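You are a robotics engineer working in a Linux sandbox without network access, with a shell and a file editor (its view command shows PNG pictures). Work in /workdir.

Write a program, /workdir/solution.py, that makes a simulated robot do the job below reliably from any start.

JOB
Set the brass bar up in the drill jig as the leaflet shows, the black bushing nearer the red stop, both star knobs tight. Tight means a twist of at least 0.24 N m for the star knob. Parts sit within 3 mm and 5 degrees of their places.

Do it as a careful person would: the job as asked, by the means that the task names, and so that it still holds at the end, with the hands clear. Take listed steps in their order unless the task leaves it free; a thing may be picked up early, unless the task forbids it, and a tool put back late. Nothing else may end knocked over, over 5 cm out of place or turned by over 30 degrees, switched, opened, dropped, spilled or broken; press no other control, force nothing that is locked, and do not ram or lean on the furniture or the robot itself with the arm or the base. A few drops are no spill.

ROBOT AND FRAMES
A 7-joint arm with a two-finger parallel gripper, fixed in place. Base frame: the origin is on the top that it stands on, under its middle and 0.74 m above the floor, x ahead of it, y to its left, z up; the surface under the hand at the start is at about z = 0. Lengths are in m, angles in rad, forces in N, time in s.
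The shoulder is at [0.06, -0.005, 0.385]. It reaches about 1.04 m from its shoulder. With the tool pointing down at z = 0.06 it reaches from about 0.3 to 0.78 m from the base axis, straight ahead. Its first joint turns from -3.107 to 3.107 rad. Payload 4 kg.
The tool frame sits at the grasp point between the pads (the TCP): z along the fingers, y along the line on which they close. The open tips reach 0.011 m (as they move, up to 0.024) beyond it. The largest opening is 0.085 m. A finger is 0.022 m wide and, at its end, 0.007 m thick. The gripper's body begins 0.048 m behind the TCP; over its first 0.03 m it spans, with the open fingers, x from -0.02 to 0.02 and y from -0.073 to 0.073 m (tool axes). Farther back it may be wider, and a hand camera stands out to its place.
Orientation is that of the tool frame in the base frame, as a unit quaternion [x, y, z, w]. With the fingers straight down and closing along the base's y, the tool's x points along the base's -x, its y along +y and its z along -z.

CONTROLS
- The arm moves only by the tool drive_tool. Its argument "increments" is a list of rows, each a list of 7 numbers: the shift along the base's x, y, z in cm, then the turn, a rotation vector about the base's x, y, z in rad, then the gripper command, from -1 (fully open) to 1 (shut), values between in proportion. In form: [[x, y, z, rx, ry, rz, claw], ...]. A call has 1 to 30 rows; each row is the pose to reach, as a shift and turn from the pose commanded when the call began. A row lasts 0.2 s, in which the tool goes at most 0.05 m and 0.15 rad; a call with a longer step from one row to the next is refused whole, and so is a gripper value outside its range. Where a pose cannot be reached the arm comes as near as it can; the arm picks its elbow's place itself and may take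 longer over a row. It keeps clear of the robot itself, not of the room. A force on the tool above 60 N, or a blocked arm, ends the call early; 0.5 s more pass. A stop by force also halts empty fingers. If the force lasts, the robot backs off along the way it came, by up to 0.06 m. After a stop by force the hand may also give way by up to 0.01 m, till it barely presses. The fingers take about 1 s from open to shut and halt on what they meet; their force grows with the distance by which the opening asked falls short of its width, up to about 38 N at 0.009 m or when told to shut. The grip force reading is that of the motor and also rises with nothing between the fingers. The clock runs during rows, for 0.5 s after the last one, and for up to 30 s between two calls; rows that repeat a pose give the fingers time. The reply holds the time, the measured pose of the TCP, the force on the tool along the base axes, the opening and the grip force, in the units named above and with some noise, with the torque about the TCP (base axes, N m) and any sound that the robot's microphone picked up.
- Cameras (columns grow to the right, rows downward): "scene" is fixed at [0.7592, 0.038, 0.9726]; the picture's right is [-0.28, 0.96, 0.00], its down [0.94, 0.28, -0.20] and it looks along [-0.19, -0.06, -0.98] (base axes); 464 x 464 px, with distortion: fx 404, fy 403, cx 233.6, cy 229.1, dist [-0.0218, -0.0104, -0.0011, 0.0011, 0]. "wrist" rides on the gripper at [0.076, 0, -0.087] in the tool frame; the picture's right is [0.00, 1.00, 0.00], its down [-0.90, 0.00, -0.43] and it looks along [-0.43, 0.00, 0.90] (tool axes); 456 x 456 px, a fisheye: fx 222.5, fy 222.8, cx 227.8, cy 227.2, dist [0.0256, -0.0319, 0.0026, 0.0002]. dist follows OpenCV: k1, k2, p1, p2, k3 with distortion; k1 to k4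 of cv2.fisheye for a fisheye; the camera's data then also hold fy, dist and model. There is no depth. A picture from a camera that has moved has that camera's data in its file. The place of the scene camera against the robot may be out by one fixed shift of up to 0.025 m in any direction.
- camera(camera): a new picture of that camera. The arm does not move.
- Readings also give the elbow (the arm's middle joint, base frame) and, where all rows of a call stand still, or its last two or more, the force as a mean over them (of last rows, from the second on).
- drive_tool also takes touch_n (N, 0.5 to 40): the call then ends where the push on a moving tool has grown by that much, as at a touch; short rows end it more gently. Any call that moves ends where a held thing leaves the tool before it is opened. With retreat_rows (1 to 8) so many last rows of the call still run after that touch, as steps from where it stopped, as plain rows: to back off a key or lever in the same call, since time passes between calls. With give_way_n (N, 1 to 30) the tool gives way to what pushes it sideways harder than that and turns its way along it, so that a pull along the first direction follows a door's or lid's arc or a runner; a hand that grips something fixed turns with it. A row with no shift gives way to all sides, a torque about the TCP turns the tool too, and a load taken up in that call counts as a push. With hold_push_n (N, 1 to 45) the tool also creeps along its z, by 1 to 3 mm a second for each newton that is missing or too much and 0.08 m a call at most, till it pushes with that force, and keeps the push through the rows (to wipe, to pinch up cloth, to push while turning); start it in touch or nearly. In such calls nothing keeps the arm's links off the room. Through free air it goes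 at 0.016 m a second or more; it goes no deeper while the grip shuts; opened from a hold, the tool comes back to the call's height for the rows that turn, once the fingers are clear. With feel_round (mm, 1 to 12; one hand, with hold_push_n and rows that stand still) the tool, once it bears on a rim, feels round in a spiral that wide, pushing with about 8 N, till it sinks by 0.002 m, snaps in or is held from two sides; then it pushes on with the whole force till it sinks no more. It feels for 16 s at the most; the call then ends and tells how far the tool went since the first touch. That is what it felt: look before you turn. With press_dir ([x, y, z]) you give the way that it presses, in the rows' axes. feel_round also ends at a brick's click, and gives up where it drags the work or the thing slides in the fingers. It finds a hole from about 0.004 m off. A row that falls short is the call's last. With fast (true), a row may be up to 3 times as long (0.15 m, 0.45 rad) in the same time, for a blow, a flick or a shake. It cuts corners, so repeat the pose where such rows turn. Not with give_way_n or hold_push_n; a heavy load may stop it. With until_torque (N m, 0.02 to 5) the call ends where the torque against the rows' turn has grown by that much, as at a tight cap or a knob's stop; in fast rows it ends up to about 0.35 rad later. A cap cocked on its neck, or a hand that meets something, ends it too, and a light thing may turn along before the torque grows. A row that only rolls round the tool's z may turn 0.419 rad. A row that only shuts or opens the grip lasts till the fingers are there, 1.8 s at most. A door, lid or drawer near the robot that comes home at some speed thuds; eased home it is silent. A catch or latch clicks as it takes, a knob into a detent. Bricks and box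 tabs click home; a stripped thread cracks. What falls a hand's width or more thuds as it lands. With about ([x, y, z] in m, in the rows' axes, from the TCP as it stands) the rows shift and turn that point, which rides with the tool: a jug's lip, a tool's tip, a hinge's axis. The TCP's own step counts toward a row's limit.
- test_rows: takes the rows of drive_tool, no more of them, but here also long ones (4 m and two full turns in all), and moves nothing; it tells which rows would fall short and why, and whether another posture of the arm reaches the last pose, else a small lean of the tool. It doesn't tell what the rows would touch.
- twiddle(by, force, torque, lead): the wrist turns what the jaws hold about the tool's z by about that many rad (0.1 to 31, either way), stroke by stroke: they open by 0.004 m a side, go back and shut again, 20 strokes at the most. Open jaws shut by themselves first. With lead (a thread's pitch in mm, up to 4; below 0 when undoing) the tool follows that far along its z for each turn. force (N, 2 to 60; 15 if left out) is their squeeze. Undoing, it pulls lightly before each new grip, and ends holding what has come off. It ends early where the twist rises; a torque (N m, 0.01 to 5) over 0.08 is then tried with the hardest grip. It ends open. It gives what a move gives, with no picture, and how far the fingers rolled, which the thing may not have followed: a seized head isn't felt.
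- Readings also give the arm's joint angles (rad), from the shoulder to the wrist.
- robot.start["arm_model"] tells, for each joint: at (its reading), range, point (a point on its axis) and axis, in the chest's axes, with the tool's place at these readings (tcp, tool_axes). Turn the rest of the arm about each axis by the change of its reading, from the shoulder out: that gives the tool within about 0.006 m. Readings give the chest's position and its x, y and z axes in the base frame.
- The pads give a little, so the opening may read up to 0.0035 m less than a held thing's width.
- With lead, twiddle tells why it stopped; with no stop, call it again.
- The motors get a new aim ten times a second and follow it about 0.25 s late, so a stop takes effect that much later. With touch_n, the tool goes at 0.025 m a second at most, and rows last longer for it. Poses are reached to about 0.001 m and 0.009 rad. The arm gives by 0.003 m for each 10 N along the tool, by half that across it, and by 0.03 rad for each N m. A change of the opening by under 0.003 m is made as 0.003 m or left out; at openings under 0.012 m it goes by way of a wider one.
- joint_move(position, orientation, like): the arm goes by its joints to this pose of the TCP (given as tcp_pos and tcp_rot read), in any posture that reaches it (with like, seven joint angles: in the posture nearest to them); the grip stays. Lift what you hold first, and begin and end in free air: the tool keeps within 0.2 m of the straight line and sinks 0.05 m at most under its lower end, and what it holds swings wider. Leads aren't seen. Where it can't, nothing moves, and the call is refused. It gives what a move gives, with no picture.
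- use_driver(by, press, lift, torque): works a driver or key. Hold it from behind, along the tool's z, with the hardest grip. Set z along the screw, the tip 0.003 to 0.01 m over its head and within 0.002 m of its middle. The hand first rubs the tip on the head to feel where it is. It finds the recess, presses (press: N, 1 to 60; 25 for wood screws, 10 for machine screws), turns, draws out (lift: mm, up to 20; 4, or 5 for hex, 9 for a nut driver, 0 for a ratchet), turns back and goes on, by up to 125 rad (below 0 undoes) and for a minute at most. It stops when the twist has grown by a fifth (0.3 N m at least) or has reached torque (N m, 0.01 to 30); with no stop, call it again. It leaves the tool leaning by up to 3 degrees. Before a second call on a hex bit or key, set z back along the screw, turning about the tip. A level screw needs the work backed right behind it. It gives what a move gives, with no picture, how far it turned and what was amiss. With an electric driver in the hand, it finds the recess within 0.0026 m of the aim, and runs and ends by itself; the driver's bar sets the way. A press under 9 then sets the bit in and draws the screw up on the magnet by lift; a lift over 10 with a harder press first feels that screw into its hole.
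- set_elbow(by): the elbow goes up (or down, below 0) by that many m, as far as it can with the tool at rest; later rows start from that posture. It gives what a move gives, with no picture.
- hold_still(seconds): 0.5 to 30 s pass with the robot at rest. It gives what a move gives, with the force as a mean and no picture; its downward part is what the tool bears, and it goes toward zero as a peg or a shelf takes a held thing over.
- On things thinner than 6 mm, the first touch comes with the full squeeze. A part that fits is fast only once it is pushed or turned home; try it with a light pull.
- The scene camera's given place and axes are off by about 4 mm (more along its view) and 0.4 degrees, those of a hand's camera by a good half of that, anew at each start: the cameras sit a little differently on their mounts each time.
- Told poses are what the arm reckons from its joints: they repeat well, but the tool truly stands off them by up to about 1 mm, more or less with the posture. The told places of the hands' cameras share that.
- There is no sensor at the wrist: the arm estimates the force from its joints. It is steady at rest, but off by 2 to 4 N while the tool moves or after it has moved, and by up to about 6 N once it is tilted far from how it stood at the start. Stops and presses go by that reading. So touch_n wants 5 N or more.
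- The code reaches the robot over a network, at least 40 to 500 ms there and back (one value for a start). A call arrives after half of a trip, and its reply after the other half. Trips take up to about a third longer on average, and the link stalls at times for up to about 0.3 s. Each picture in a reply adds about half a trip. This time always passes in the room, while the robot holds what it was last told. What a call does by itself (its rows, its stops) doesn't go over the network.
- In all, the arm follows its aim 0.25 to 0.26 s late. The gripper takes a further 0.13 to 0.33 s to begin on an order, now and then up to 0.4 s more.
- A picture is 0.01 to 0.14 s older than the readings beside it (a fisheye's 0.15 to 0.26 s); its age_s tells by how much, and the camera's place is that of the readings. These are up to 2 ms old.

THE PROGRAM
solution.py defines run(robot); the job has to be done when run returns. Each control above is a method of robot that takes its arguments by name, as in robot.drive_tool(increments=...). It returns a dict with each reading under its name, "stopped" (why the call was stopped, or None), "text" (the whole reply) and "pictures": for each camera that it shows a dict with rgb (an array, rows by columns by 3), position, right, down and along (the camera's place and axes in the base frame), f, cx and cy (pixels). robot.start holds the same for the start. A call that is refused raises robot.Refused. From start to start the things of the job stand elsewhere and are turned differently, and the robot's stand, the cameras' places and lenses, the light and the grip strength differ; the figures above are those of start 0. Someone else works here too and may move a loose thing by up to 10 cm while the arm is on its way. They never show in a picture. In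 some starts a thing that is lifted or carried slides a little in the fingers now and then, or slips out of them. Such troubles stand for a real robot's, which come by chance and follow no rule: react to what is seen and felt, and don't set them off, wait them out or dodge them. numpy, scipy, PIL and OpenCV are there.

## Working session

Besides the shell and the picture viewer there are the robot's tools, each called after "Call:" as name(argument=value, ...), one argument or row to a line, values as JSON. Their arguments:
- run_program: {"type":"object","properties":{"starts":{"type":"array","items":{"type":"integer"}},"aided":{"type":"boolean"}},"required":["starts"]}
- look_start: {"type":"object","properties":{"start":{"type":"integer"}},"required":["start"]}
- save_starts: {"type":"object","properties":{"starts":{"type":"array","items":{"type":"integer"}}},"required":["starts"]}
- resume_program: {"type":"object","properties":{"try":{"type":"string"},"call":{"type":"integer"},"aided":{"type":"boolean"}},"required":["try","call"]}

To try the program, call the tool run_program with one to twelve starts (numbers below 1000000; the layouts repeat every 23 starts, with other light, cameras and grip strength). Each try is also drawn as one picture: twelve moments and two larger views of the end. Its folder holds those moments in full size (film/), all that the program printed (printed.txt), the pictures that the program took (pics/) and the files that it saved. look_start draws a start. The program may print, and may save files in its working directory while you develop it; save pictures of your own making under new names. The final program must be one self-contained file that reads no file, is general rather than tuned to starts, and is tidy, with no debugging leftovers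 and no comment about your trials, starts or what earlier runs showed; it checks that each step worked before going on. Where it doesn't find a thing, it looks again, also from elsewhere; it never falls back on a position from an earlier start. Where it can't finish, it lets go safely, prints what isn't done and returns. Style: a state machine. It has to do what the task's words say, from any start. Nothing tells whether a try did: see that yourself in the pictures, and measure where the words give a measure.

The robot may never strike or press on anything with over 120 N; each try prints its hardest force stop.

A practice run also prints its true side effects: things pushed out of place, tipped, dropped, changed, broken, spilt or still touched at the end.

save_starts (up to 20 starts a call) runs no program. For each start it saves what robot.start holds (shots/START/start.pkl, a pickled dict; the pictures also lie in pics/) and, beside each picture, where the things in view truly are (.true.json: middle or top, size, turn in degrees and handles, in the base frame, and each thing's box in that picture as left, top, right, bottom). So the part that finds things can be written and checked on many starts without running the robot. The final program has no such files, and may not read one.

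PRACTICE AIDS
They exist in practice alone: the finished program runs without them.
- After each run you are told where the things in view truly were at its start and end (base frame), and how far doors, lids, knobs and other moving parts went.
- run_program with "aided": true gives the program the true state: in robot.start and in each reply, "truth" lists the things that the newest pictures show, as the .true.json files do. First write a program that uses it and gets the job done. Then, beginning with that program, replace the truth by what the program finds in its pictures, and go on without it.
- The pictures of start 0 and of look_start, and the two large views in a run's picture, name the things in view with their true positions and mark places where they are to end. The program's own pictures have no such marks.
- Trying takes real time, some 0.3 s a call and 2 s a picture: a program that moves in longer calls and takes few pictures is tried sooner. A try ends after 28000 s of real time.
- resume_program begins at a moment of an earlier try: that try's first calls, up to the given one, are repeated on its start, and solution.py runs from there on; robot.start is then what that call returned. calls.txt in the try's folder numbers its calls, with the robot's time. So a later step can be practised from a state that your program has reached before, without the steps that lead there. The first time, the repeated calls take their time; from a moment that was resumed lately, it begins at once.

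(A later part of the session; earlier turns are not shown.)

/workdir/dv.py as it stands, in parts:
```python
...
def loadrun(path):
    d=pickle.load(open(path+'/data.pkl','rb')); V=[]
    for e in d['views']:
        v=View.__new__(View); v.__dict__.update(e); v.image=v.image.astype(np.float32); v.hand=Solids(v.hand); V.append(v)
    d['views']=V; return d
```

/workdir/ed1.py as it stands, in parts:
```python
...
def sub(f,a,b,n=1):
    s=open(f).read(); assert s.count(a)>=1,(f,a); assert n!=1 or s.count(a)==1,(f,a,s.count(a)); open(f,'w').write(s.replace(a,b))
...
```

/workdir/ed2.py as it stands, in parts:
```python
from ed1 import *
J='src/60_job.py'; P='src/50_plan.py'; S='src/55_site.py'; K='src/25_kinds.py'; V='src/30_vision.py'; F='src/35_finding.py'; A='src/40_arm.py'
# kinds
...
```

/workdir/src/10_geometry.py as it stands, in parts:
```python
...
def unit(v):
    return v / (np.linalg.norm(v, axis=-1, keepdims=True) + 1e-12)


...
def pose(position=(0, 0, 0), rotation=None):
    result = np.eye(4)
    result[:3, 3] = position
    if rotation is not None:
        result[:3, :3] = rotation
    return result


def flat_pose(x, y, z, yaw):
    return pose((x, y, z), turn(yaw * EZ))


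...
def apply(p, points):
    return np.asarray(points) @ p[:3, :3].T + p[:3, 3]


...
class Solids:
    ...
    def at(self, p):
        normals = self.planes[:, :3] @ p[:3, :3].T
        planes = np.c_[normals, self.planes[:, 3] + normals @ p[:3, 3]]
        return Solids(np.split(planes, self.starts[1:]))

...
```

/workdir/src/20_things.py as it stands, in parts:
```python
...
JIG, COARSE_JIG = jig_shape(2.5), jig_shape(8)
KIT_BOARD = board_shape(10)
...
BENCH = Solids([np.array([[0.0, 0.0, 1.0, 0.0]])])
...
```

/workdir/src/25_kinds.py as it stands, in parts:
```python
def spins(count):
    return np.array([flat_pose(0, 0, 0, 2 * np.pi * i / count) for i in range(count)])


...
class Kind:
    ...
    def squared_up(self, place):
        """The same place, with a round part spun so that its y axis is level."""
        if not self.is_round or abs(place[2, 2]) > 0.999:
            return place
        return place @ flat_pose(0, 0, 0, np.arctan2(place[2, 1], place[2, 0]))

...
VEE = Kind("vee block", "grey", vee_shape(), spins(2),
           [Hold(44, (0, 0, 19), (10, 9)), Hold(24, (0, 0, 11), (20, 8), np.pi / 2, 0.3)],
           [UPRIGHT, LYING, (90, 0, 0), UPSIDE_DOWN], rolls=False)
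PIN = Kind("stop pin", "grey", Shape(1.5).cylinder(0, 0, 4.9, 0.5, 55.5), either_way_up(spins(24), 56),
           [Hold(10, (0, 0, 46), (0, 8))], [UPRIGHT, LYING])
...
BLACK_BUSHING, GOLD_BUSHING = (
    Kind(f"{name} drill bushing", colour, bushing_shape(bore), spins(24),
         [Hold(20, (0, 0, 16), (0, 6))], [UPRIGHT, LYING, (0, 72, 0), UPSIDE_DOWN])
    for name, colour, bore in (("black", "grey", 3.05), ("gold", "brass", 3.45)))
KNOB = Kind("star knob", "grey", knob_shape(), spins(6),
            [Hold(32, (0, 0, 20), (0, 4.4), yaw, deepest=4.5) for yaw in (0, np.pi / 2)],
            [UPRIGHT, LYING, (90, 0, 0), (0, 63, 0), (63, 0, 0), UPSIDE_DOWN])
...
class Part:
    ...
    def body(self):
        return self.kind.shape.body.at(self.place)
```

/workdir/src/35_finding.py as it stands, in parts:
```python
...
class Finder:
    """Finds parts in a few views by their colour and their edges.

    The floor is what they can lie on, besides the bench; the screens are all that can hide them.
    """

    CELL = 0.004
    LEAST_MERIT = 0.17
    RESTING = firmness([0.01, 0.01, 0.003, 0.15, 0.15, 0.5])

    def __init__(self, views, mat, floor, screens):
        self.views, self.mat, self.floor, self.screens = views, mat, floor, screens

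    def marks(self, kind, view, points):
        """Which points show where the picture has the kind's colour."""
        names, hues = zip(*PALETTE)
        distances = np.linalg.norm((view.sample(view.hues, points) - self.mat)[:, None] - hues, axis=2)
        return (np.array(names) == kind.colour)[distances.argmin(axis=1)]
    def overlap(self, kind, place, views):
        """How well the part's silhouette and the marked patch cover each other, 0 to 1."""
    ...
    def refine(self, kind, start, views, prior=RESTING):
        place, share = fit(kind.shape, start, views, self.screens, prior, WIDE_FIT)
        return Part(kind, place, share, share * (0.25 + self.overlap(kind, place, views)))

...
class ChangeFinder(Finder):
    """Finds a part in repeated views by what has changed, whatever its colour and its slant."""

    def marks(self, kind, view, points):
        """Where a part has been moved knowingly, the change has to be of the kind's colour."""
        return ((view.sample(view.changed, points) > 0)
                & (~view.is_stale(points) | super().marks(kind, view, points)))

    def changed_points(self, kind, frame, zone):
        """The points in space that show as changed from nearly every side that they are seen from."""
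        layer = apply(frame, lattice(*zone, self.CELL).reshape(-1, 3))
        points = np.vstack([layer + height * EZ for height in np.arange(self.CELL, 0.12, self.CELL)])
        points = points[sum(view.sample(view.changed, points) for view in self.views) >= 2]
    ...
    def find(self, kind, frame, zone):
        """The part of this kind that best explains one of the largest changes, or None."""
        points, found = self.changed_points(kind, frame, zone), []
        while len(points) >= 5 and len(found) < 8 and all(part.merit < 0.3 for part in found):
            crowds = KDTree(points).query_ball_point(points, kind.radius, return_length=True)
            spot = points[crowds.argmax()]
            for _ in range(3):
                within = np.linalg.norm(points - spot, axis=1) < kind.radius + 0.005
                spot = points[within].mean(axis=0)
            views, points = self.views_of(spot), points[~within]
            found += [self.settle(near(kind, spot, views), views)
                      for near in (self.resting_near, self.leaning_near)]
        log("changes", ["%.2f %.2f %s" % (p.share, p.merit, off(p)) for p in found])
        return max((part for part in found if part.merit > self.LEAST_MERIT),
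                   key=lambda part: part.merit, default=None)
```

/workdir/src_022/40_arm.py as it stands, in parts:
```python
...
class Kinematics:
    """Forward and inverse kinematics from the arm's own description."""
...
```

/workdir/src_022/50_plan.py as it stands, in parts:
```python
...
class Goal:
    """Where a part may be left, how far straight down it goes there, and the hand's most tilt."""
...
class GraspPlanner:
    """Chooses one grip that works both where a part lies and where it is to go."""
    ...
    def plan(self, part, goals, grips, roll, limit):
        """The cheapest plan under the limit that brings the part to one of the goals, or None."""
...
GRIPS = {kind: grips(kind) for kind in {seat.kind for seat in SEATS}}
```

```bash
cd /workdir && grep -n "TROUBLE\|INJECT\|plan \|==\|set down\|changes" runs/023_start26/log.txt | cut -c1-200 | tail -32; echo; grep -n "" runs/023_start38/log.txt | grep -v "stroke\|: jig \|align: step\|found \[\]\|home?\|at grasp\|lift: lift" | sed -n '/stop pin/,$p' | cut -c1-190 | head -60
```

```text
120:301|722 carry: TROUBLE injected drop of the black drill bushing
121:327|778 compare: changes ['0.46 0.34 T[ 0.1  0.2 -0.2]/90', '0.47 0.35 T[ 0.1  0.2 -0.2]/90']
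125:333|799 plan_grasp: plan 1.3 [   0.  -180.    -0.9] [  0.   -0.  -89.9] open 0.038 tilts [30. 60.] grip [-13.9   0.   28.6] [  0. 120.   0.]
130:345|832 carry: TROUBLE a move was stopped: the held thing left the tool; the commanded pose is now the measured one
131:371|887 compare: changes ['0.00 0.00 T[-343.7  176.1    4.7]/180', '0.00 0.00 T[-341.6  182.5   25.8]/180', '0.03 0.01 T[-375.   199.8    5.2]/180', '0.09 0.05 T[-360.4  210.2   24.9]/180', '0.00 
135:377|911 plan_grasp: plan 0.2 [  -0.  -180.    21.9] [127.2 127.4   0. ] open 0.038 tilts [0. 0.] grip [0.  0.  3.6] [ 0. -0.  0.]
140:387|944 carry: INJECT drop at [   4.5 -205.7   57. ]
141:389|948 carry: TROUBLE injected drop of the black drill bushing
142:415|999 compare: changes ['0.00 0.00 T[-317.1  201.4    4.7]/180', '0.02 0.01 T[-322.7  200.2   26.3]/180', '0.03 0.02 T[-344.   227.2    4.7]/180', '0.09 0.05 T[-340.1  222.8   13.1]/180', '0.00 
146:421|1022 plan_grasp: plan 0.19 [-100.  -180.    21.9] [127.2 127.4   0. ] open 0.038 tilts [0. 0.] grip [0.  0.  3.6] [ 0. -0.  0.]
152:435|1061 set_down: set down [ 0.3 -0.1  0.1  2.1 -0.9 -0. ] [-3.9 -0.7  7.8] None
156:444|1075 plan_grasp: plan 0.19 [  -0.  -180.    21.9] [127.2 127.4   0. ] open 0.038 tilts [0. 0.] grip [0.  0.  3.6] [ 0. -0.  0.]
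162:458|1122 set_down: set down [0.5 0.6 0.3 4.5 4.6 0. ] [-3.  -1.1  6.6] None
166:467|1136 plan_grasp: plan 0.19 [  -0.  -180.    21.9] [127.2 127.4   0. ] open 0.038 tilts [0. 0.] grip [0.  0.  3.6] [ 0. -0.  0.]
172:481|1176 set_down: set down [ 0.5  0.8  0.1 -2.7 -1.7 -0. ] [-2.  -1.6  7.4] None
176:490|1191 plan_grasp: plan 0.2 [-100.  -180.    21.9] [127.2 127.4   0. ] open 0.038 tilts [0. 0.] grip [0.  0.  3.6] [ 0. -0.  0.]
182:503|1228 set_down: set down [ 0.6  0.1 16.9 -1.7 -1.6 -0. ] [-0.9  0.6  3.7] stopped in row 3: the held thi
183:503|1228 set_down: TROUBLE the black drill bushing did not get down to the bench
184:530|1285 compare: changes ['0.00 0.00 T[-294.9  357.3    4.7]/180', '0.00 0.00 T[-292.8  360.8    7.7]/180', '0.00 0.00 T[-332.2  404.7    4.7]/180', '0.02 0.01 T[-339.3  403.8   26.5]/180', '0.03
193:554|1346 plan_grasp: plan 0.19 [  -0.  -180.    21.9] [127.2 127.4   0. ] open 0.038 tilts [0. 0.] grip [0.  0.  3.6] [ 0. -0.  0.]
198:564|1380 carry: TROUBLE a move was stopped: the held thing left the tool; the commanded pose is now the measured one
199:591|1438 compare: changes ['0.00 0.00 T[-307.1  239.     4.6]/180', '0.00 0.00 T[-306.8  250.1   22.7]/180', '0.00 0.00 T[-272.7  218.1    4.8]/180', '0.00 0.00 T[-270.3  218.3    8.4]/180', '0.03
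203:598|1461 plan_grasp: plan 0.19 [  -0.  -180.    21.9] [127.2 127.4   0. ] open 0.038 tilts [0. 0.] grip [0.  0.  3.6] [ 0. -0.  0.]
209:612|1499 set_down: set down [0.2 0.3 0.5 2.5 0.2 0. ] [-2.7  0.   6.7] None
213:621|1513 plan_grasp: plan 0.2 [-100.  -180.    21.9] [127.2 127.4   0. ] open 0.038 tilts [0. 0.] grip [0.  0.  3.6] [ 0. -0.  0.]
219:635|1556 set_down: set down [-0.  -0.1  0.2 -5.4  1.2 -0. ] [-2.   0.2  1.9] stopped in row 13: the force o
223:644|1572 plan_grasp: plan 0.19 [  -0.  -180.    21.9] [127.2 127.4   0. ] open 0.038 tilts [0. 0.] grip [0.  0.  3.6] [ 0. -0.  0.]
229:658|1614 set_down: set down [0.3 0.4 1.6 2.3 0.5 0. ] [-1.3  0.6  1.8] stopped in row 13: the force o
233:667|1627 plan_grasp: plan 0.19 [  -0.  -180.    21.9] [127.2 127.4   0. ] open 0.038 tilts [0. 0.] grip [0.  0.  3.6] [ 0. -0.  0.]
239:680|1659 set_down: set down [ 0.3  0.3 -0.1 -0.2  0.6  0. ] [-1.7  0.5  2.9] stopped in row 14: the force o
243:689|1672 plan_grasp: plan 0.2 [-100.  -180.    21.9] [127.2 127.4   0. ] open 0.038 tilts [0. 0.] grip [0.  0.  3.6] [ 0. -0.  0.]
249:703|1718 set_down: set down [ 0.   0.1  2.  -0.4  2.8  0. ] [-1.6  0.2  2.5] stopped in row 13: the force o

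46:147|304 choose: == stop pin
47:156|318 inspect: inspect stop pin [395.   82.9   6. ] [ 0.1 -0.1 -0. ] 0.31 0.14 T[-0.   0.1 -0.6]/0
50:156|318 plan_grasp: plan 0.23 direct open 0.028 tilts [0.  0.1] grip [ 0.   0.  65.7] [  0. 180.   0.]
51:162|331 pick: hover [ 0.3  0.5 -0.  -0.  -0.  -0. ] 0.3
53:164|336 pick: closed 0.0101 26.2 [-1.2  0.6 -1.2]
55:168|344 carry: INJECT drop at [67.7  0.1 83.8]
56:170|347 carry: TROUBLE injected drop of the stop pin
57:196|394 compare: changes ['0.15 0.10 T[ -0.9  -4.9 -13.5]/0', '0.21 0.15 T[-0.7  0.  -2.2]/0', '0.37 0.10 T[-103.5  -77.3  -15.9]/0', '0.44 0.11 T[-101.7  -78.2  -17.5]/0', '0.36 0.10 T[-
58:202|413 inspect: inspect black drill bushing [465.7  25.2  -0.4] [  0.1  -0.  -45.1] 0.48 0.42 T[-0.2 -0.7 -0.6]/0
60:208|427 inspect: inspect star knob [447.9 -92.7   0.5] [  0.1  -0.1 -10.8] 0.25 0.16 T[ 20.6 -53.6  -0. ]/0
61:208|427 inspect: gone
62:208|427 inspect: found [('star ', 0.28, 0.19, 'T[-0.5 -0.1 -0. ]/0')]
63:233|479 compare: changes ['0.52 0.18 T[-0.7  0.2  0. ]/0', '0.30 0.20 T[-1.4 -0.5 13.3]/0', '0.20 0.13 T[-303.3  -39.1   29.4]/0', '0.23 0.14 T[-302.3  -40.    21.2]/0', '0.23 0.08 T[-20.
64:233|479 inspect: TROUBLE found no place from which to see the star knob
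65:239|507 inspect: inspect star knob [470.8 -39.9   0.5] [  0.1  -0.1 -10.9] 0.48 0.5 T[-0.6 -0.1  0. ]/0
67:245|516 inspect: inspect star knob [ 299.3 -188.9    0.2] [  0.1  -0.  -57.7] 0.49 0.49 T[-0.4 -0.8  0. ]/0
69:251|528 search: found [('stop ', 0.24, 0.2, 'T[ 84.3 -13.6 -29.2]/0')]
70:257|546 inspect: inspect stop pin [ 88.1 -68.6  10.9] [-0.2 89.9  0.3] 0.15 0.1 T[ 82.9 -13.1 -29.2]/0
71:257|546 inspect: gone
76:285|606 search: found [('stop ', 0.26, 0.2, 'T[ 84.4 -10.1 -29.2]/0')]
77:291|618 inspect: inspect stop pin [ 88.8 -70.4  10.9] [-0.1 89.9  0.2] 0.26 0.16 T[ 84.7 -14.  -29.2]/0
78:291|618 inspect: gone
88:348|742 search: found [('vee b', 0.31, 0.22, 'T[ 226.2 -273.9  -26.1]/0')]
89:354|754 inspect: inspect vee block [ -74.4 -354.1   21.5] [ 69.5 -69.2 -69.2] 0.22 0.11 T[ 218.8 -281.4  -19.1]/0
90:354|754 inspect: gone
91:354|754 inspect: found [('vee b', 0.25, 0.23, 'T[ 133.  -400.5  -26.1]/0'), ('vee b', 0.3, 0.2, 'T[ 275.3 -224.7  -19.1]/0'), ('stop ', 0.45, 0.19, 'T[ 231.7 -257.2  -35.1]/0')]
92:360|790 inspect: inspect stop pin [  16.5 -346.2    0.4] [ 1.1 93.6 -0.9] 0.27 0.1 T[ 229.1 -260.6  -41.1]/0
93:360|790 inspect: gone
94:360|790 inspect: found [('stop ', 0.34, 0.18, 'T[ 305.  -182.   -35.1]/0'), ('stop ', 0.39, 0.19, 'T[ 267.2 -219.8  -35.1]/0'), ('vee b', 0.4, 0.22, 'T[ 254.8 -309.6  -26.1]/0')]
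95:370|823 inspect: inspect stop pin [  70.9 -346.7   -0.8] [ 0.3 91.8 -0.2] 0.48 0.22 T[ 267.7 -222.2  -41.4]/0
98:390|866 survey: found [('bushi', 0.65, 0.75, 'T[-0.2 -0.5 -0.4]/0'), ('brass', 0.61, 0.64, 'T[ 0.  -0.8 -0.6]/0'), ('star ', 0.53, 0.48, 'T[-0.2 -0.   0. ]/0'), ('black', 0.57, 0.44, 'T[ 
100:402|907 inspect: inspect stop pin [  71.  -347.7   -1.6] [-127.    -0.1 -127.4] 0.31 0.12 T[ 268.2 -222.6  -41.3]/0
101:402|907 inspect: gone
103:427|958 compare: changes []
104:433|968 inspect: inspect stop pin [ 124.6 -349.7    4.7] [ 0.2 89.9 -0. ] 0.18 0.07 T[ 307.7 -186.2  -35.1]/0
105:433|968 inspect: gone
107:439|988 inspect: inspect black drill bushing [465.9  25.2  -0.4] [  0.1  -0.  -45. ] 0.48 0.41 T[-0.  -0.5 -0.6]/0
109:445|1000 inspect: inspect star knob [470.8 -39.8   0.5] [  0.1  -0.1 -10.8] 0.48 0.51 T[-0.6 -0.  -0. ]/0
114:469|1066 search: found [('star ', 0.55, 0.56, 'T[-0.3 -0.8  0. ]/0'), ('vee b', 0.25, 0.18, 'T[ 389.6 -114.3  -29.1]/0')]
115:477|1085 inspect: inspect vee block [ 252.7 -352.9   29.8] [-126.4  128.     0. ] 0.18 0.09 T[ 396.6 -102.6  -26.1]/0
116:477|1085 inspect: gone
118:484|1110 inspect: inspect star knob [ 299.3 -189.     0.2] [  0.1  -0.  -57.7] 0.47 0.48 T[-0.3 -0.8 -0. ]/0
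121:496|1139 search: found [('vee b', 0.37, 0.2, 'T[ 122.6 -376.3  -19.1]/0')]
122:505|1160 inspect: inspect star knob [-233.6 -364.2    8. ] [-49.2  49.1  81.7] 0.2 0.1 T[-261.4 -493.5    1.5]/0
123:505|1160 inspect: gone
126:519|1208 search: found [('stop ', 0.43, 0.32, 'T[110.6  11.6 -29.3]/0')]
127:525|1220 inspect: inspect stop pin [124.5 -70.3  10.9] [ 0.9 89.9 -0.8] 0.28 0.15 T[110.3  10.9 -29.3]/0
128:525|1220 inspect: gone
130:550|1262 compare: changes []
131:556|1272 search: found [('stop ', 0.35, 0.17, 'T[ 76.9 -25.8 -29.2]/0'), ('stop ', 0.35, 0.18, 'T[113.4  10.7 -29.3]/0')]
132:562|1286 inspect: inspect stop pin [127.  -73.3  10.9] [ 0.1 89.9 -0. ] 0.34 0.17 T[113.8  10.9 -29.3]/0
135:562|1286 plan_grasp: plan 2.38 [-100.  -208.     4.6] [-69.3  69.2  69.3] open 0.016 tilts [5. 5.] grip [40.8  0.  26.2] [ -0. -95.  -0.]
136:567|1314 pick: hover [-0.5  1.5  0.   0.  -0.   2.9] 0.39
138:569|1318 pick: closed 0.0 21.5 [-1.   3.1 -1.7]
139:571|1321 pick: TROUBLE the fingers did not close on the stop pin
140:597|1367 compare: changes []
141:604|1381 inspect: inspect stop pin [ 74.8 -74.   12.6] [ 0.2 89.8 -0.1] 0.37 0.12 T[ 77.5 -26.5 -27.4]/0
142:604|1381 inspect: gone
144:610|1390 search: found [('stop ', 0.44, 0.33, 'T[103.7  10.  -29.3]/0')]
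145:616|1405 search: found [('stop ', 0.45, 0.31, 'T[105.   11.3 -29.3]/0')]
```

```bash
cd /workdir && cat h9.py r5.py; sed -n 1,140p src/40_arm.py
```

```text
from dv import *
import builtins
builtins.log=lambda *a:None; builtins.off=lambda p:''
def finder_for(v,views,near,sort=Finder):
    parts=[Part(KINDS[n],p,seat=s is not None) for n,p,s in v.parts]
    parts=[p for p in parts if np.linalg.norm(p.middle-near)>0.02]
    floor=KIT_BOARD.body.at(v.board)+JIG.body.at(v.jig)+sum((p.body for p in parts if p.seat),NO_SOLIDS)
    screens=floor+sum((p.body for p in parts if not p.seat),NO_SOLIDS)+(Solids(v.furniture)+STAND).grown(6*MM)
    return sort(views,v.mat,floor,screens)
if __name__=='__main__':
  ims=[]
  for run,lo,hi,near in (('runs/022_start36',770,776,(218.5,-20.5,21)),('runs/022_start22',157,163,(252,-102,15)),('runs/022_start22',78,83,(-186,18,15)),('runs/022_start22',276,282,(45,0,45))):
    d=loadrun(run); V=[v for v in d['views'] if lo<=v.call<=hi][-2:]; v=V[0]; c=apply(v.board,np.array(near)*MM)
    kind=KNOB if near[0]>100 else VEE
    f=finder_for(v,V,c); p=f.identify([kind],c); print(fmt(inverse(v.board)@p.place),p.share,p.merit)
    for w in V:
        ims.append(draw(w,[(kind.shape,p.place,f.screens)],size=330,half=35)); ims.append(draw(w,[(Shape().line((0,0,0),(0,0,1)),pose(p.middle),NO_SOLIDS)] if 0 else [(kind.shape,p.place,f.screens)],size=330,half=35,gamma=0.5))
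        u=w.project(w.outline(kind.shape,p.place,f.screens)[0]); m=(u.min(0)+u.max(0))/2; k=330/70
        M=np.array([[k,0,165-k*m[0]],[0,k,165-k*m[1]]]); im=cv2.warpAffine(w.image[:,:,::-1].copy(),M,(330,330),flags=cv2.INTER_CUBIC); ims[-1]=(255*(np.clip(im,0,255)/255)**0.6).astype(np.uint8)
  sheet(ims,4,'o.png')
def cases():
    C=pickle.load(open('reg.pkl','rb'))
    for c in C:
        V=[]
        for e in c['views']:
            v=View.__new__(View); v.__dict__.update(e); v.hand=Solids(v.hand); V.append(v)
        c['views']=V
    return C
def live(c):
    V=[]
    for w in c['views']:
        v=View.__new__(View); v.__dict__.update(w.__dict__); v.image=w.image.astype(np.float32); V.append(v)
    return V
# the change finder on all recorded comparisons
from h9 import *
builtins.log=print
for run in sys.argv[1:]:
    d=loadrun(run); by={v.call:v for v in d['views']}; G=[]
    for v in d['views']:
        if v.state=='compare' and hasattr(v,'earlier_call'):
            if not G or v.call-G[-1][-1].call>8: G.append([])
            G[-1].append(v)
    for V in G:
        line=[l for l in d['lines'] if '==' in l and int(l.split('|')[0])<=V[0].call][-1]; kind=next(s.kind for s in SEATS if s.name==line.split('== ')[1])
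        T=[np.array(t['centre']) for v in V for t in v.truth if t['name']==kind.name and 'centre' in t]
        builtins.off=lambda p: round(min([np.linalg.norm(p.middle-t) for t in T]+[.999])*1000,1)
        R=[RepeatedView(v,by[v.earlier_call],Solids(v.stale_solids)) for v in V]; t0=time.time()
        print(run[5:],V[0].call,kind.name,end=' '); finder_for(V[0],R,np.ones(3),ChangeFinder).find(kind,V[0].board,PARTS_ZONE)


# ---------------------------------------------------------------- the arm and the hand

FULL_OPENING = 0.085
CAMERA_MOUNT = pose((0.076, 0, -0.0866), np.array([[0, -0.9031, -0.4294],
                                                   [1, 0, 0],
                                                   [0, -0.4294, 0.9031]]))


def fingertip(opening):
    """How far the fingertips reach beyond the TCP; their links swing forward as they close."""
    return np.sqrt(0.057 ** 2 - (opening / 2 - 0.006) ** 2) - 0.0328


def slab_points(outline, half_x, spacing):
    """Points along a (y, z) outline in mm, repeated across the width in x."""
    outline = np.array(outline, float)
    rim = np.vstack([np.linspace(a, b, int(np.linalg.norm(b - a) / spacing) + 2)[:-1]
                     for a, b in zip(outline, np.roll(outline, -1, axis=0))])
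    across = np.linspace(-half_x, half_x, int(2 * half_x / spacing) + 2)
    return np.vstack([np.c_[np.full(len(rim), x), rim] for x in across])


def box_points(x0, x1, half_y, z0, z1):
    outline = [(-half_y, z0), (half_y, z0), (half_y, z1), (-half_y, z1)]
    return slab_points(outline, (x1 - x0) / 2, 16) + ((x0 + x1) / 2, 0, 0)


HAND_BODY = MM * np.vstack(
    [slab_points([(-20, -48), (20, -48), (43, -80), (43, -103), (-43, -103), (-43, -80)], 21, 15),
     box_points(-58, -33, 19, -126, -85),           # connector
     box_points(65, 90, 17, -122, -85),             # camera
     box_points(90, 103, 17, -118, -94),
     box_points(35, 85, 47, -178, -136)]            # vision module
    + [circle(12) * 39 + (0, 0, z) for z in range(-103, -260, -22)])


def finger_outlines(opening):
    """(y, z) outlines in mm and half widths of one finger's pad, backing and links."""
    y, tip = opening / 2 / MM, fingertip(opening) / MM
    knuckle = np.interp(opening, (0, 0.05, FULL_OPENING), (-68, -80, -94))
    return [([(y, tip), (y + 7, tip), (y + 7, tip - 38), (y, tip - 38)], 11),
            ([(y + 7, tip - 6), (y + 13, tip - 10), (y + 14, tip - 38), (y + 7, tip - 38)], 8),
            ([(y + 2, tip - 38), (y + 15, tip - 37), (y + 34, tip - 45),
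              (66 + y / 4, knuckle), (13, -85)], 18)]


def hand_points(opening):
    finger = np.vstack([slab_points(outline, half, 9) for outline, half in finger_outlines(opening)])
    return np.vstack([finger * MM, finger * (MM, -MM, MM), HAND_BODY])


def hand_solids(opening):
    """The fingers and the palm, slightly enlarged, as they stand in the wrist camera's way."""
    y, tip = opening / 2 / MM, fingertip(opening) / MM
    shape = Shape().box(-23, 23, -45, 45, -100, -46, edges=False)
    for side in (-1, 1):
        shape.box(-12, 12, *sorted((side * (y - 0.3), side * (y + 15))), tip - 40, tip + 1, False)
        shape.box(-21, 21, *sorted((side * (y - 0.3), side * (y + 38))), -100, tip - 36, False)
    return shape.body


def hand_pose(position, along, camera_side):
    """A tool pose from the fingers' direction and the side that the camera is to be on."""
    z = unit(along)
    y = unit(np.cross(z, camera_side))
    return pose(position, np.c_[np.cross(y, z), y, z])


class Kinematics:
    """Forward and inverse kinematics from the arm's own description."""

    LOW = np.array([-2.85, -2.0, -2.85, 0.25, -2.85, -1.9, -2.87])
    HIGH = np.array([2.85, 2.0, 2.85, 2.46, 2.85, 1.9, 2.87])
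    POSTURE_WEIGHT = np.array([0.05, 0.05, 1.0, 0.05, 0.5, 0.05, 0.02])

    def __init__(self, start):
        model = start["arm_model"]
        chest = pose(start["chest position"], np.array(start["chest axes"]).T)
        self.zero = np.array(model["at"])
        self.points = apply(chest, model["point"])
        self.axes = unit(np.array(model["axis"]) @ chest[:3, :3].T)
        self.tool = chest @ pose(model["tcp"], turn(turn_vector(np.array(model["tool_axes"]).T)))
        self.wrist = apply(inverse(self.tool), self.points[5])

    def forward(self, joints):
        """The tool's pose, and a point and the axis of each joint."""
        link, points, axes = np.eye(4), np.zeros((7, 3)), np.zeros((7, 3))
        for i, angle in enumerate(joints - self.zero):
            points[i], axes[i] = apply(link, self.points[i]), link[:3, :3] @ self.axes[i]
            rotation = turn(self.axes[i] * angle)
            link = link @ pose(self.points[i] - rotation @ self.points[i], rotation)
        return link @ self.tool, points, axes

    def in_reach(self, target):
        wrist = target[..., :3, :3] @ self.wrist + target[..., :3, 3]
        stretch = np.linalg.norm(wrist - self.points[1], axis=-1)
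        return (stretch > 0.255) & (stretch < 0.728)

    def solve(self, target, near=None):
        """Joint angles for a tool pose, elbow up or else close to the given ones; or None."""
        if not self.in_reach(target):
            return None
        if near is None:
            wrist = apply(target, self.wrist) - self.points[1]
            near = np.array([np.arctan2(wrist[1], wrist[0]), 0.7, 0, 1.6, 0, 0.8, 0])
            camera_side = self.forward(near)[0][:3, :3].T @ target[:3, 0]
            near[6] = -np.arctan2(camera_side[1], camera_side[0])
        joints = np.array(near)
        for _ in range(40):
            tool, points, axes = self.forward(joints)
            error = difference(target, tool) * (1, 1, 1, 0.3, 0.3, 0.3)
            jacobian = np.vstack([np.cross(axes, tool[:3, 3] - points).T, 0.3 * axes.T])
            beyond = np.clip(joints, self.LOW + 0.05, self.HIGH - 0.05) - joints
            weight = 1e-5 * (self.POSTURE_WEIGHT + 50.0 * (beyond != 0))
            pull = 1e-5 * (self.POSTURE_WEIGHT * (near - joints) + 50.0 * beyond)
            step = np.linalg.solve(jacobian.T @ jacobian + np.diag(weight + 1e-5),
                                   jacobian.T @ error + pull)
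            joints = joints + step * min(1.0, 0.4 / (np.abs(step).max() + 1e-9))
            if np.abs(step).max() < 0.01 and np.linalg.norm(error) < 0.001:
                inside = (joints > self.LOW).all() and (joints < self.HIGH).all()
                return joints if inside else None
        return None

    def link_points(self, joints):
        """The tool's pose, and points along the upper arm, the forearm and the wrist."""
        tool, points, _ = self.forward(joints)
        wrist = apply(tool, (0, 0, -0.25))
        return tool, np.vstack([np.linspace(points[2], points[3], 4),
                                np.linspace(points[3], points[5], 8), wrist])


class Trouble(Exception):
    """A step did not go as planned; the state machine decides what follows."""


class Arm:
    """The robot's controls, with its last readings and the pose last asked of it."""
```

```bash
cd /workdir && cat dv.py | head -40; cat > p1.py <<'EOF'
# staging plans for every kind in every rest, in the open
from h9 import *
d=loadrun('runs/023_start26'); v=d['views'][-1]
kin=Kinematics(d['start'])
solids=BENCH+KIT_BOARD.body.at(v.board)+JIG.body.at(v.jig)
P=GraspPlanner(kin,solids)
spot=apply(v.board,(0,-0.18,0)); spot2=apply(v.board,(-0.1,-0.18,0))
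for kind in (BLACK_BUSHING,KNOB,VEE,PIN):
  for i,rest in enumerate(kind.rests):
    if i==0: continue
    part=Part(kind,kind.squared_up(pose(spot)@flat_pose(0,0,0,0.4)@rest)); out=[]
    for r2 in kind.rests:
        H=spins(1 if kind.is_round and abs(r2[2,2])>0.99 else 8)
        G=[Goal(pl) for pl in [pose(s)@h@r2 for s in (spot,spot2) for h in H] if pl[:3,2]@unit(pl[:3,3]*(1,1,0))<0.2]
        t=time.time(); p=P.plan(part,G,GRIPS[kind],0,8); out.append('%s(%.0fs)'%('%.1f'%p.cost if p else '--',time.time()-t))
    print(kind.name,kind.leans[i],out,flush=True)
EOF
export OMP_NUM_THREADS=1 OPENBLAS_NUM_THREADS=1; timeout 550 python p1.py
```

```text
import time,glob,pickle,sys,os,json
for f in sorted(glob.glob('/workdir/src/[0-9]*.py')): exec(compile(open(f).read(),f,'exec'))
np.set_printoptions(precision=2,suppress=True,linewidth=170)
def mkview(e,corr=np.eye(4)): return View(e['pic'],corr,hand_solids(e.get('opening',0.085)).at(e['tool']))
def draw(v,items,zoom=True,size=400,half=None,label='',gamma=0.65):
    pts=[v.project(v.outline(s,p,o)[0]) for s,p,o in items]; allp=np.vstack(pts) if pts else np.zeros((0,2))
    if zoom and len(allp):
        lo,hi=allp.min(0),allp.max(0); m=(lo+hi)/2; h=half or (hi-lo).max()/2+8
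    else: m=np.array([228,228.]); h=228
    k=size/2/h; M=np.array([[k,0,size/2-k*m[0]],[0,k,size/2-k*m[1]]])
    im=cv2.warpAffine(np.clip(v.image[:,:,::-1],0,255).astype(np.float32),M,(size,size),flags=cv2.INTER_CUBIC); im=(255*(np.clip(im,0,255)/255.)**gamma).astype(np.uint8)
    cols=[(0,255,0),(255,0,255),(0,255,255),(255,255,0),(0,0,255)]
    for i,p in enumerate(pts):
        for u in p@M[:,:2].T+M[:,2]:
            x,y=int(round(u[0])),int(round(u[1]))
            if 0<=x<size-1 and 0<=y<size-1: im[y:y+2,x:x+2]=cols[i%5]
    cv2.putText(im,label,(3,14),0,0.45,(0,255,255),1); return im
def sheet(ims,cols,out):
    ims=list(ims)
    while len(ims)%cols: ims.append(ims[0]*0)
    cv2.imwrite(out,np.vstack([np.hstack(ims[i:i+cols]) for i in range(0,len(ims),cols)]))
def fmt(p): return '%s %s'%(np.round(p[:3,3]*1000,1),np.round(np.degrees(turn_vector(p[:3,:3])),1))
KINDS={s.kind.name:s.kind for s in SEATS}
def loadrun(path):
    d=pickle.load(open(path+'/data.pkl','rb')); V=[]
    for e in d['views']:
        v=View.__new__(View); v.__dict__.update(e); v.image=v.image.astype(np.float32); v.hand=Solids(v.hand); V.append(v)
    d['views']=V; return d
black drill bushing (0, 90, 0) ['1.2(0s)', '0.1(1s)', '0.2(1s)', '--(3s)']
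black drill bushing (0, 72, 0) ['0.8(0s)', '0.2(0s)', '0.1(0s)', '--(1s)']
black drill bushing (0, 180, 0) ['--(0s)', '--(2s)', '--(1s)', '0.2(0s)']
star knob (0, 90, 0) ['1.1(1s)', '0.1(1s)', '2.2(4s)', '0.2(1s)', '1.1(1s)', '1.8(4s)']
star knob (90, 0, 0) ['1.1(1s)', '2.1(4s)', '0.1(1s)', '1.2(1s)', '0.2(1s)', '1.7(4s)']
star knob (0, 63, 0) ['0.5(1s)', '0.2(1s)', '1.2(1s)', '0.1(1s)', '0.9(1s)', '--(2s)']
star knob (63, 0, 0) ['0.6(1s)', '1.1(1s)', '0.2(1s)', '0.8(1s)', '0.1(1s)', '--(3s)']
star knob (0, 180, 0) ['--(1s)', '1.7(1s)', '1.7(1s)', '--(1s)', '--(1s)', '0.0(1s)']
vee block (0, 90, 0) ['1.4(1s)', '0.1(1s)', '--(0s)', '1.5(1s)']
vee block (90, 0, 0) ['2.2(1s)', '--(0s)', '0.8(1s)', '1.8(1s)']
vee block (0, 180, 0) ['--(1s)', '1.5(1s)', '1.8(1s)', '0.0(1s)']
stop pin (0, 90, 0) ['2.2(1s)', '0.1(1s)']
```

```bash
cd /workdir && cat ed1.py && python - <<'EOF'
from ed1 import *
sub('src/35_finding.py','''    LEAST_MERIT = 0.17
    RESTING''','''    LEAST_MERIT = 0.17
    BENEFIT = 0.25      # of the doubt, for a part whose edges suit though its patch does not
    RESTING''')
sub('src/35_finding.py','share * (0.25 + self.overlap(kind, place, views))','share * (self.BENEFIT + self.overlap(kind, place, views))')
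sub('src/35_finding.py','''    """Finds a part in repeated views by what has changed, whatever its colour and its slant."""
''','''    """Finds a part in repeated views by what has changed, whatever its colour and its slant."""

    LEAST_MERIT, BENEFIT = 0.05, 0.0
''')
sub('src/35_finding.py','all(part.merit < 0.3 for part in found)','all(part.merit < 0.2 for part in found)')
EOF
sed -i 's/builtins.log=print/builtins.log=lambda a,b: print(sorted(b,key=lambda s:-float(s.split()[1]))[:5],flush=True)/' r5.py
export OMP_NUM_THREADS=1 OPENBLAS_NUM_THREADS=1; timeout 575 python r5.py runs/023_start38 runs/023_start40 runs/023_start45 runs/023_start35 runs/023_start41 2>&1 | cut -c1-170
```

```text
import re
def sub(f,a,b,n=1):
    s=open(f).read(); assert s.count(a)>=1,(f,a); assert n!=1 or s.count(a)==1,(f,a,s.count(a)); open(f,'w').write(s.replace(a,b))
def between(f,a,b,new):
    s=open(f).read(); i=s.index(a); j=s.index(b,i); open(f,'w').write(s[:i]+new+s[j:])
023_start38 79 vee block ['0.54 0.37 0.6', '0.54 0.37 0.6']
023_start38 175 stop pin ['0.21 0.10 2.3', '0.16 0.06 14.4', '0.31 0.03 121.6', '0.16 0.02 122.9', '0.27 0.02 119.6']
023_start38 212 stop pin ['0.20 0.09 1.4', '0.31 0.07 121.8', '0.18 0.06 13.5', '0.25 0.06 121.9', '0.14 0.04 403.2']
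023_start38 406 stop pin []
023_start38 529 stop pin []
023_start38 576 stop pin []
023_start38 645 stop pin []
023_start38 782 stop pin []
023_start40 147 stop pin ['0.18 0.07 1.3', '0.18 0.07 1.3', '0.18 0.07 1.3', '0.17 0.06 1.6', '0.00 0.00 345.3']
023_start40 246 stop pin ['0.18 0.07 1.7', '0.17 0.06 1.8', '0.21 0.06 326.7', '0.17 0.06 1.7', '0.17 0.06 2.0']
023_start45 82 vee block ['0.50 0.33 1.2', '0.50 0.33 1.2']
023_start45 140 vee block ['0.43 0.26 1.1', '0.43 0.26 1.1']
023_start45 185 vee block ['0.53 0.15 1.2', '0.28 0.10 15.0', '0.44 0.07 1.2', '0.46 0.05 1.2', '0.09 0.03 28.9']
023_start35 164 stop pin ['0.28 0.13 0.8', '0.27 0.13 0.8', '0.16 0.06 9.6', '0.16 0.06 28.2', '0.14 0.03 292.7']
023_start35 383 star knob ['0.39 0.22 1.5', '0.34 0.19 1.1']
023_start35 543 star knob ['0.29 0.19 80.4', '0.27 0.17 81.0', '0.19 0.08 54.0', '0.16 0.04 67.6', '0.23 0.02 1.9']
023_start35 623 star knob ['0.27 0.13 1.3', '0.20 0.10 11.7', '0.15 0.08 2.4', '0.15 0.07 12.7', '0.09 0.05 19.4']
023_start41 80 vee block ['0.54 0.42 0.8', '0.54 0.42 0.8']
023_start41 185 vee block ['0.50 0.34 0.6', '0.50 0.34 0.6']
023_start41 340 bushing plate ['0.63 0.50 1.3', '0.56 0.45 1.3']
023_start41 489 gold drill bushing ['0.44 0.24 0.3', '0.43 0.24 0.3']
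023_start41 756 star knob ['0.50 0.30 0.6', '0.50 0.30 0.6']
```

```bash
cd /workdir && grep -n "BENEFIT" src/35_finding.py && cat src/20_things.py && cat src/30_vision.py
```

```text
70:    BENEFIT = 0.25      # of the doubt, for a part whose edges suit though its patch does not
104:        return Part(kind, place, share, share * (self.BENEFIT + self.overlap(kind, place, views)))
193:    LEAST_MERIT, BENEFIT = 0.05, 0.0


# ---------------------------------------------------------------- the things on the bench
# The jig's frame lies on the bench top under the middle of the jig base; the red stop is at -x.

BOARD_TOP, BASE_TOP, DOWEL_TOP, POST_TOP, PLATE_TOP, STUD_TOP = 6, 26, 33, 65, 75, 84
BOARD = (-170, 430, -82, 168)
RACK = (378, 412, -41, 104, BOARD_TOP, 16)
PIN_SOCKET = (395, 83)


def jig_shape(spacing):
    shape = Shape(spacing).box(-88, 88, -54.9, 54.9, BOARD_TOP + 1, BASE_TOP - 0.3)
    shape.box(-80, -62.1, -13.7, 13.7, BASE_TOP, 59).ring(66.6, 0, BASE_TOP - 0.3, 5.2)
    for side in (-1, 1):
        shape.cylinder(0, 38 * side, 7.8, BASE_TOP, POST_TOP - 0.5)
        shape.cylinder(0, 38 * side, 3.8, POST_TOP, STUD_TOP - 1.8)
        for x in (-45, 45):
            shape.cylinder(x, 14 * side, 2.4, BASE_TOP, DOWEL_TOP)
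    return shape


def board_shape(spacing):
    x0, x1, y0, y1 = BOARD
    shape = Shape(spacing).box(*BOARD, 0, BOARD_TOP, edges=False).box(*RACK)
    shape.outline([(x, y, BOARD_TOP) for x, y in ((x0, y0), (x1, y0), (x1, y1), (x0, y1))])
    for x in (-35, 35):
        shape.box(x - 5, x + 5, 105, 145, BOARD_TOP, 21, edges=False)
    return shape


def leaflet_shape():
    """The leaflet leans on a rest. The space behind it is kept out of as well."""
    shape = Shape(12).prism([(-210, -99.9, 0), (-210, 97, 0), (-210, 50, 259)], (420, 0, 0), False)
    shape.box(-350, 500, 110, 600, 0, 260, edges=False)
    return shape.outline([(-210, -97, 5), (210, -97, 5), (210, 50, 259), (-210, 50, 259)])


def tub_shape():
    shape = Shape(10).box(-133.5, 133.5, -148.5, 148.5, 0, 99, edges=False)
    for side in (-1, 1):
        shape.line((133.5 * side, -125, 99), (133.5 * side, 125, 99))
        shape.line((-110, 148.5 * side, 99), (110, 148.5 * side, 99))
    return shape


def vee_shape():
    shape = Shape()
    for side in (-1, 1):
        half = [(0, 0), (21.9 * side, 0), (21.9 * side, 29.8), (16 * side, 29.8), (0, 13.8)]
        shape.prism([(-11.9, y, z) for y, z in half], (23.8, 0, 0), edges=False)
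    profile = [(-21.9, 0), (21.9, 0), (21.9, 29.8), (16, 29.8), (0, 13.8), (-16, 29.8), (-21.9, 29.8)]
    for x in (-11.85, 11.85):
        shape.outline([(x, y, z) for y, z in profile])
    for y, z in profile:
        shape.line((-11.9, y, z), (11.9, y, z))
    return shape


def plate_shape():
    shape = Shape(3).box(-28.85, 28.85, -51.9, 51.9, 0.2, 9.8)
    for z in (0.2, 9.8):
        for side in (-1, 1):
            shape.ring(15 * side, 0, z, 7.15).ring(0, 38 * side, z, 4.35)
    return shape


def bushing_shape(bore):
    return Shape(1.5).cylinder(0, 0, 6.7, 1, 10).cylinder(0, 0, 9.95, 10, 21.8).ring(0, 0, 21.8, bore)


def knob_shape():
    """The head shows six lobes and a chamfer, but bears on things like a cylinder."""
    shape = Shape().cylinder(0, 0, 9.6, 0, 14).cylinder(0, 0, 15.2, 14, 24.3, edges=False)
    rim = circle(48) * (16 - 0.95 * np.cos(np.arange(48) * np.pi / 4))[:, None]
    shape.outline(rim + (0, 0, 14)).outline(rim + (0, 0, 24.3))
    for x, y, _ in 12 * circle(6, np.pi / 6):
        shape.flank(x, y, 5, 14, 24.3)
    shape.hulls += [(16 * circle(12) + (0, 0, z)) * MM for z in (14, 26)]
    return shape


JIG, COARSE_JIG = jig_shape(2.5), jig_shape(8)
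KIT_BOARD = board_shape(10)
LEAFLET, TUB = leaflet_shape(), tub_shape()
BENCH = Solids([np.array([[0.0, 0.0, 1.0, 0.0]])])
STAND = (Shape().box(-95, 122, -131, 218, 66, 102, False).cylinder(0, 0, 100, 0, 66, False)
         .cylinder(60, 0, 50, 100, 330, False).cylinder(-50, 180, 45, 100, 900, False).body)


# ---------------------------------------------------------------- pictures

EDGE_BINS = 12


class View:
    """One picture of the wrist camera, with its lens and the place that it was taken from."""

    FIELD = 0.93        # rad from the lens's axis, within which the picture is trusted

    def __init__(self, picture, correction, arm):
        axes = np.c_[picture["right"], picture["down"], picture["along"]]
        self.told = pose(picture["position"], Rotation.from_matrix(axes).as_matrix())
        self.pose = self.told @ correction
        self.tool, self.joints = arm.pose, arm.joints
        self.hand = hand_solids(arm.opening).at(arm.pose)
        self.focal = np.array([picture["f"], picture["fy"]])
        self.centre = np.array([picture["cx"], picture["cy"]])
        self.lens = np.array(picture["dist"][:4], float)
        self.image = cv2.GaussianBlur(np.asarray(picture["rgb"], np.float32), (0, 0), 0.6)

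    @property
    def eye(self):
        return self.pose[:3, 3]

    @cached_property
    def hues(self):
        """For each pixel, the logarithms of red over green and of blue over green."""
        logs = np.log(self.image + 8)
        return logs[..., ::2] - logs[..., 1:2]

    def sample(self, picture, points):
        """The values that a picture like this one has where the points show."""
        pixels = np.clip(self.project(points) + 0.5, 0, min(self.image.shape[:2]) - 1).astype(int)
        return picture[pixels[:, 1], pixels[:, 0]]

    def project(self, points):
        local = (points - self.eye) @ self.pose[:3, :3]
        off_axis = np.hypot(local[..., 0], local[..., 1]) + 1e-12
        angle = np.arctan2(off_axis, local[..., 2])
        bent = angle * np.polyval([*self.lens[::-1], 1], np.minimum(angle, 1.2) ** 2)
        return local[..., :2] * (bent / off_axis)[..., None] * self.focal + self.centre

    def rays(self, pixels):
        flat = (pixels - self.centre) / self.focal
        bent = np.linalg.norm(flat, axis=-1, keepdims=True) + 1e-12
        angle = np.minimum(bent, 1.2)
        for _ in range(3):
            angle = np.minimum(bent / np.polyval([*self.lens[::-1], 1], angle ** 2), 1.2)
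        local = np.concatenate([flat / bent * np.sin(angle), np.cos(angle)], axis=-1)
        return local @ self.pose[:3, :3].T

    def slopes(self, points):
        """How each point's pixel moves with its place: points by 2 by 3."""
        pixels = self.project(points)
        return np.stack([self.project(points + 1e-5 * e) - pixels for e in np.eye(3)], -1) / 1e-5

    def sees(self, points, others=NO_SOLIDS):
        inside = unit(points - self.eye) @ self.pose[:3, 2] > np.cos(self.FIELD)
        return inside & ~self.hand.hide(points, self.eye) & ~others.hide(points, self.eye)

    def outline(self, shape, place, others=NO_SOLIDS):
        """The edge points of a shape at that place that this picture shows, with tangents."""
        eye = apply(inverse(place), self.eye)
        points, tangents = shape.contour(eye)
        facing = ~shape.body.hide(points, eye)
        points, tangents = apply(place, points[facing]), tangents[facing] @ place[:3, :3].T
        seen = self.sees(points, others)
        return points[seen], tangents[seen]

    def nearest_edges(self, points, tangents, spread):
        """For each point, the offset in pixels of the likeliest edge across its tangent, how
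        clear that edge is, and how the offset changes with the point's place."""
        pixels, slopes = self.project(points), self.slopes(points)
        along = np.einsum("nij,nj->ni", slopes, tangents)
        stretch = np.linalg.norm(along, axis=1) / np.linalg.norm(slopes, axis=(1, 2)) * 1.41
        along = unit(along)
        across = along[:, ::-1] * (-1, 1)
        offsets = np.arange(-2 * spread - 1.5, 2 * spread + 1.6, 0.5)
        line = pixels[:, None] + offsets[:, None] * across[:, None]
        profile = sum(cv2.remap(self.image, (line + side * along[:, None]).astype(np.float32),
                                None, cv2.INTER_CUBIC) for side in (-1, 0, 1)) / 3
        rise = np.linalg.norm(profile[:, 2:] - profile[:, :-2], axis=2)
        before, peak, after = rise[:, :-2], rise[:, 1:-1], rise[:, 2:]
        bend = np.minimum(before - 2 * peak + after, -1e-6)
        offset = offsets[2:-2] + np.clip(0.25 * (before - after) / bend, -0.5, 0.5)
        contrast = peak / (profile[:, 2:-2].mean(axis=2) + 25)
        clarity = np.clip((contrast - 0.04) / 0.2, 0, 1) * (peak >= before) * (peak > after)
        merit = clarity * contrast ** 0.25 * np.exp(-0.5 * (offset / spread) ** 2)
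        best = (np.arange(len(points)), merit.argmax(axis=1))
        return offset[best], clarity[best] * stretch, np.einsum("ni,nij->nj", across, slopes)

    @cached_property
    def edge_maps(self):
        """For each direction, how clearly an edge of that direction passes near each pixel."""
        dx, dy = (cv2.Sobel(self.image, -1, *order, scale=0.125) for order in ((1, 0), (0, 1)))
        level = self.image.mean(axis=2) + 25
        xx, xy, yy = ((a * b).sum(axis=2) / level ** 2 for a, b in ((dx, dx), (dx, dy), (dy, dy)))
        contrast = np.sqrt(xx + yy)
        crest = contrast / (cv2.dilate(contrast, np.ones((3, 3))) + 1e-6)
        clarity = np.clip((contrast - 0.03) / 0.12, 0, 1) * crest ** 2
        direction = 0.5 * np.arctan2(2 * xy, xx - yy) + np.pi / 2
        maps = [clarity * np.cos(direction - i * np.pi / EDGE_BINS) ** 12 for i in range(EDGE_BINS)]
        cross = cv2.getStructuringElement(cv2.MORPH_CROSS, (3, 3))
        return np.stack([cv2.dilate(255 * m, cross) for m in maps]).astype(np.uint8)

    def edge_support(self, points, tangents, shifts):
        """For each shift of the points, the sum of the edge clarity under them."""
        pixels, slopes = self.project(points), self.slopes(points)
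        along = np.einsum("nij,nj->ni", slopes, tangents)
        bins = np.rint(np.arctan2(along[:, 1], along[:, 0]) * EDGE_BINS / np.pi).astype(int)
        moved = (pixels[:, :, None] + slopes @ shifts.T + 0.5).astype(int)
        moved = np.clip(moved, 0, min(self.image.shape[:2]) - 1)
        found = self.edge_maps[bins[:, None] % EDGE_BINS, moved[:, 1], moved[:, 0]]
        return found.sum(axis=0) / 255


class RepeatedView(View):
    """A view from the same place as an earlier one. What is stale has been moved knowingly."""

    def __init__(self, view, earlier, stale):
        self.__dict__.update(view.__dict__)
        self.stale = stale
        rays = self.rays(np.dstack(np.indices(self.image.shape[:2])[::-1]))
        ground = self.eye + rays * (self.eye[2] - 0.02) / np.maximum(-rays[..., 2:], 0.3)
        before = cv2.remap(earlier.image, earlier.project(ground).astype(np.float32), None, cv2.INTER_LINEAR)
        lit = before.mean(axis=2) > 40
        before *= np.median((self.image[lit] + 1) / (before[lit] + 1), axis=0)
        cross = cv2.getStructuringElement(cv2.MORPH_CROSS, (3, 3))
        excess = np.maximum(self.image - cv2.dilate(before, cross), cv2.erode(before, cross) - self.image)
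        changed = excess.max(axis=2) > 0.1 * (before.mean(axis=2) + 25)
        changed = cv2.morphologyEx(changed.astype(np.uint8), cv2.MORPH_CLOSE, np.ones((3, 3)))
        self.changed = cv2.morphologyEx(changed, cv2.MORPH_OPEN, cross)
        self.edge_maps = self.edge_maps * cv2.dilate(self.changed, np.ones((5, 5)))

    def is_stale(self, points):
        return self.stale.hide(2 * points - self.eye, self.eye)


def firmness(spreads, axes=np.eye(3)):
    """The information matrix of six spreads: shifts along the axes and turns about them."""
    frame = np.kron(np.eye(2), axes)
    return frame @ np.diag(1 / np.square(spreads)) @ frame.T


FREE = firmness([0.02] * 3 + [0.5] * 3)
LEVEL = firmness([0.02, 0.02, 0.002, 0.002, 0.002, 0.5])
FLAT = firmness([0.01, 0.01, 0.00005, 0.0005, 0.0005, 0.3])
SEATED = firmness([0.002, 0.002, 0.0005, 0.02, 0.02, 0.1])
WIDE_FIT, CLOSE_FIT = (4, 3, 2, 2, 1.5, 1, 1, 1), (2, 1.5, 1, 1, 1)


def edge_equations(view, shape, place, others, spread):
    """Weighted offsets of a shape's edges in a view, their slopes, and the points."""
    points, tangents = view.outline(shape, place, others)
    if not len(points):
        return np.zeros(0), np.zeros(0), np.zeros((0, 3)), points
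    offsets, clarity, slopes = view.nearest_edges(points, tangents, spread)
    weights = clarity / (1 + (offsets / (0.7 * spread)) ** 2) ** 2 / spread ** 2
    return offsets, weights, slopes, points


def fit(shape, start, views, others=NO_SOLIDS, prior=FREE, spreads=CLOSE_FIT, anchor=None):
    """The place of a shape that suits the views best, and the share of its edges found there."""
    place, anchor = start, start if anchor is None else anchor
    for spread in spreads:
        matrix, pull, found = prior.copy(), prior @ difference(anchor, place), []
        for view in views:
            offsets, weights, slopes, points = edge_equations(view, shape, place, others, spread)
            rows = np.c_[slopes, np.cross(points - place[:3, 3], slopes)]
            matrix += rows.T @ (rows * weights[:, None])
            pull += rows.T @ (weights * offsets)
            found.extend(weights * spread ** 2)
        place = nudged(place, np.linalg.solve(matrix, pull))
    return place, sum(found) / (len(found) + 10)


def calibrate(shape, place, views):
    """The camera's true seat on its mount and the place of a shape that stands on the bench,
    from views of that shape from several sides."""
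    place = flat_pose(*place[:2, 3], 0, np.arctan2(place[1, 0], place[0, 0]))
    prior = np.diag(1 / np.square([0.02, 0.02, 0.0004, 0.002, 0.002, 0.1]
                                  + [0.002, 0.002, 0.004] + [0.005] * 3 + [0.0003] * 3 * len(views)))
    state = np.zeros(len(prior))        # the shape's place, the mount, each view's own shift
    for spread in (5, 4, *WIDE_FIT, 1, 1):
        matrix, pull = prior.copy(), -prior @ state
        for i, view in enumerate(views):
            own = slice(12 + 3 * i, 15 + 3 * i)
            view.pose = shifted(view.told @ nudged(np.eye(4), state[6:12]), state[own])
            offsets, weights, slopes, points = edge_equations(
                view, shape, nudged(place, state[:6]), NO_SOLIDS, spread)
            rows = np.zeros((len(points), len(state)))
            rows[:, :6] = np.c_[slopes, np.cross(points - place[:3, 3], slopes)]
            rows[:, 6:9] = -slopes @ view.pose[:3, :3]
            rows[:, 9:12] = -np.cross(points - view.eye, slopes) @ view.pose[:3, :3]
            rows[:, own] = -slopes
            matrix += rows.T @ (rows * weights[:, None])
            pull += rows.T @ (weights * offsets)
        state += np.linalg.solve(matrix, pull)
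    return nudged(np.eye(4), state[6:12]), nudged(place, state[:6])


def grid(reach, step, heights=(0,)):
    """Shifts on a level disc, at each of the heights."""
    ticks = np.arange(-int(reach / step), int(reach / step) + 1) * step
    shifts = np.stack(np.meshgrid(ticks, ticks, heights), axis=-1).reshape(-1, 3)
    return shifts[np.hypot(shifts[:, 0], shifts[:, 1]) <= reach + 1e-9]


def search(shape, places, shifts, views, others=NO_SOLIDS):
    """Each place at its best shift, with the share of edges found there, the best first."""
    results = []
    for place in places:
        support, count = np.zeros(len(shifts)), 10
        for view in views:
            points, tangents = view.outline(shape, place, others)
            every = slice(None, None, len(points) // 150 + 1)
            support += view.edge_support(points[every], tangents[every], shifts)
            count += len(points[every])
        results.append((shifted(place, shifts[support.argmax()]), support.max() / count))
    return sorted(results, key=lambda result: -result[1])
```

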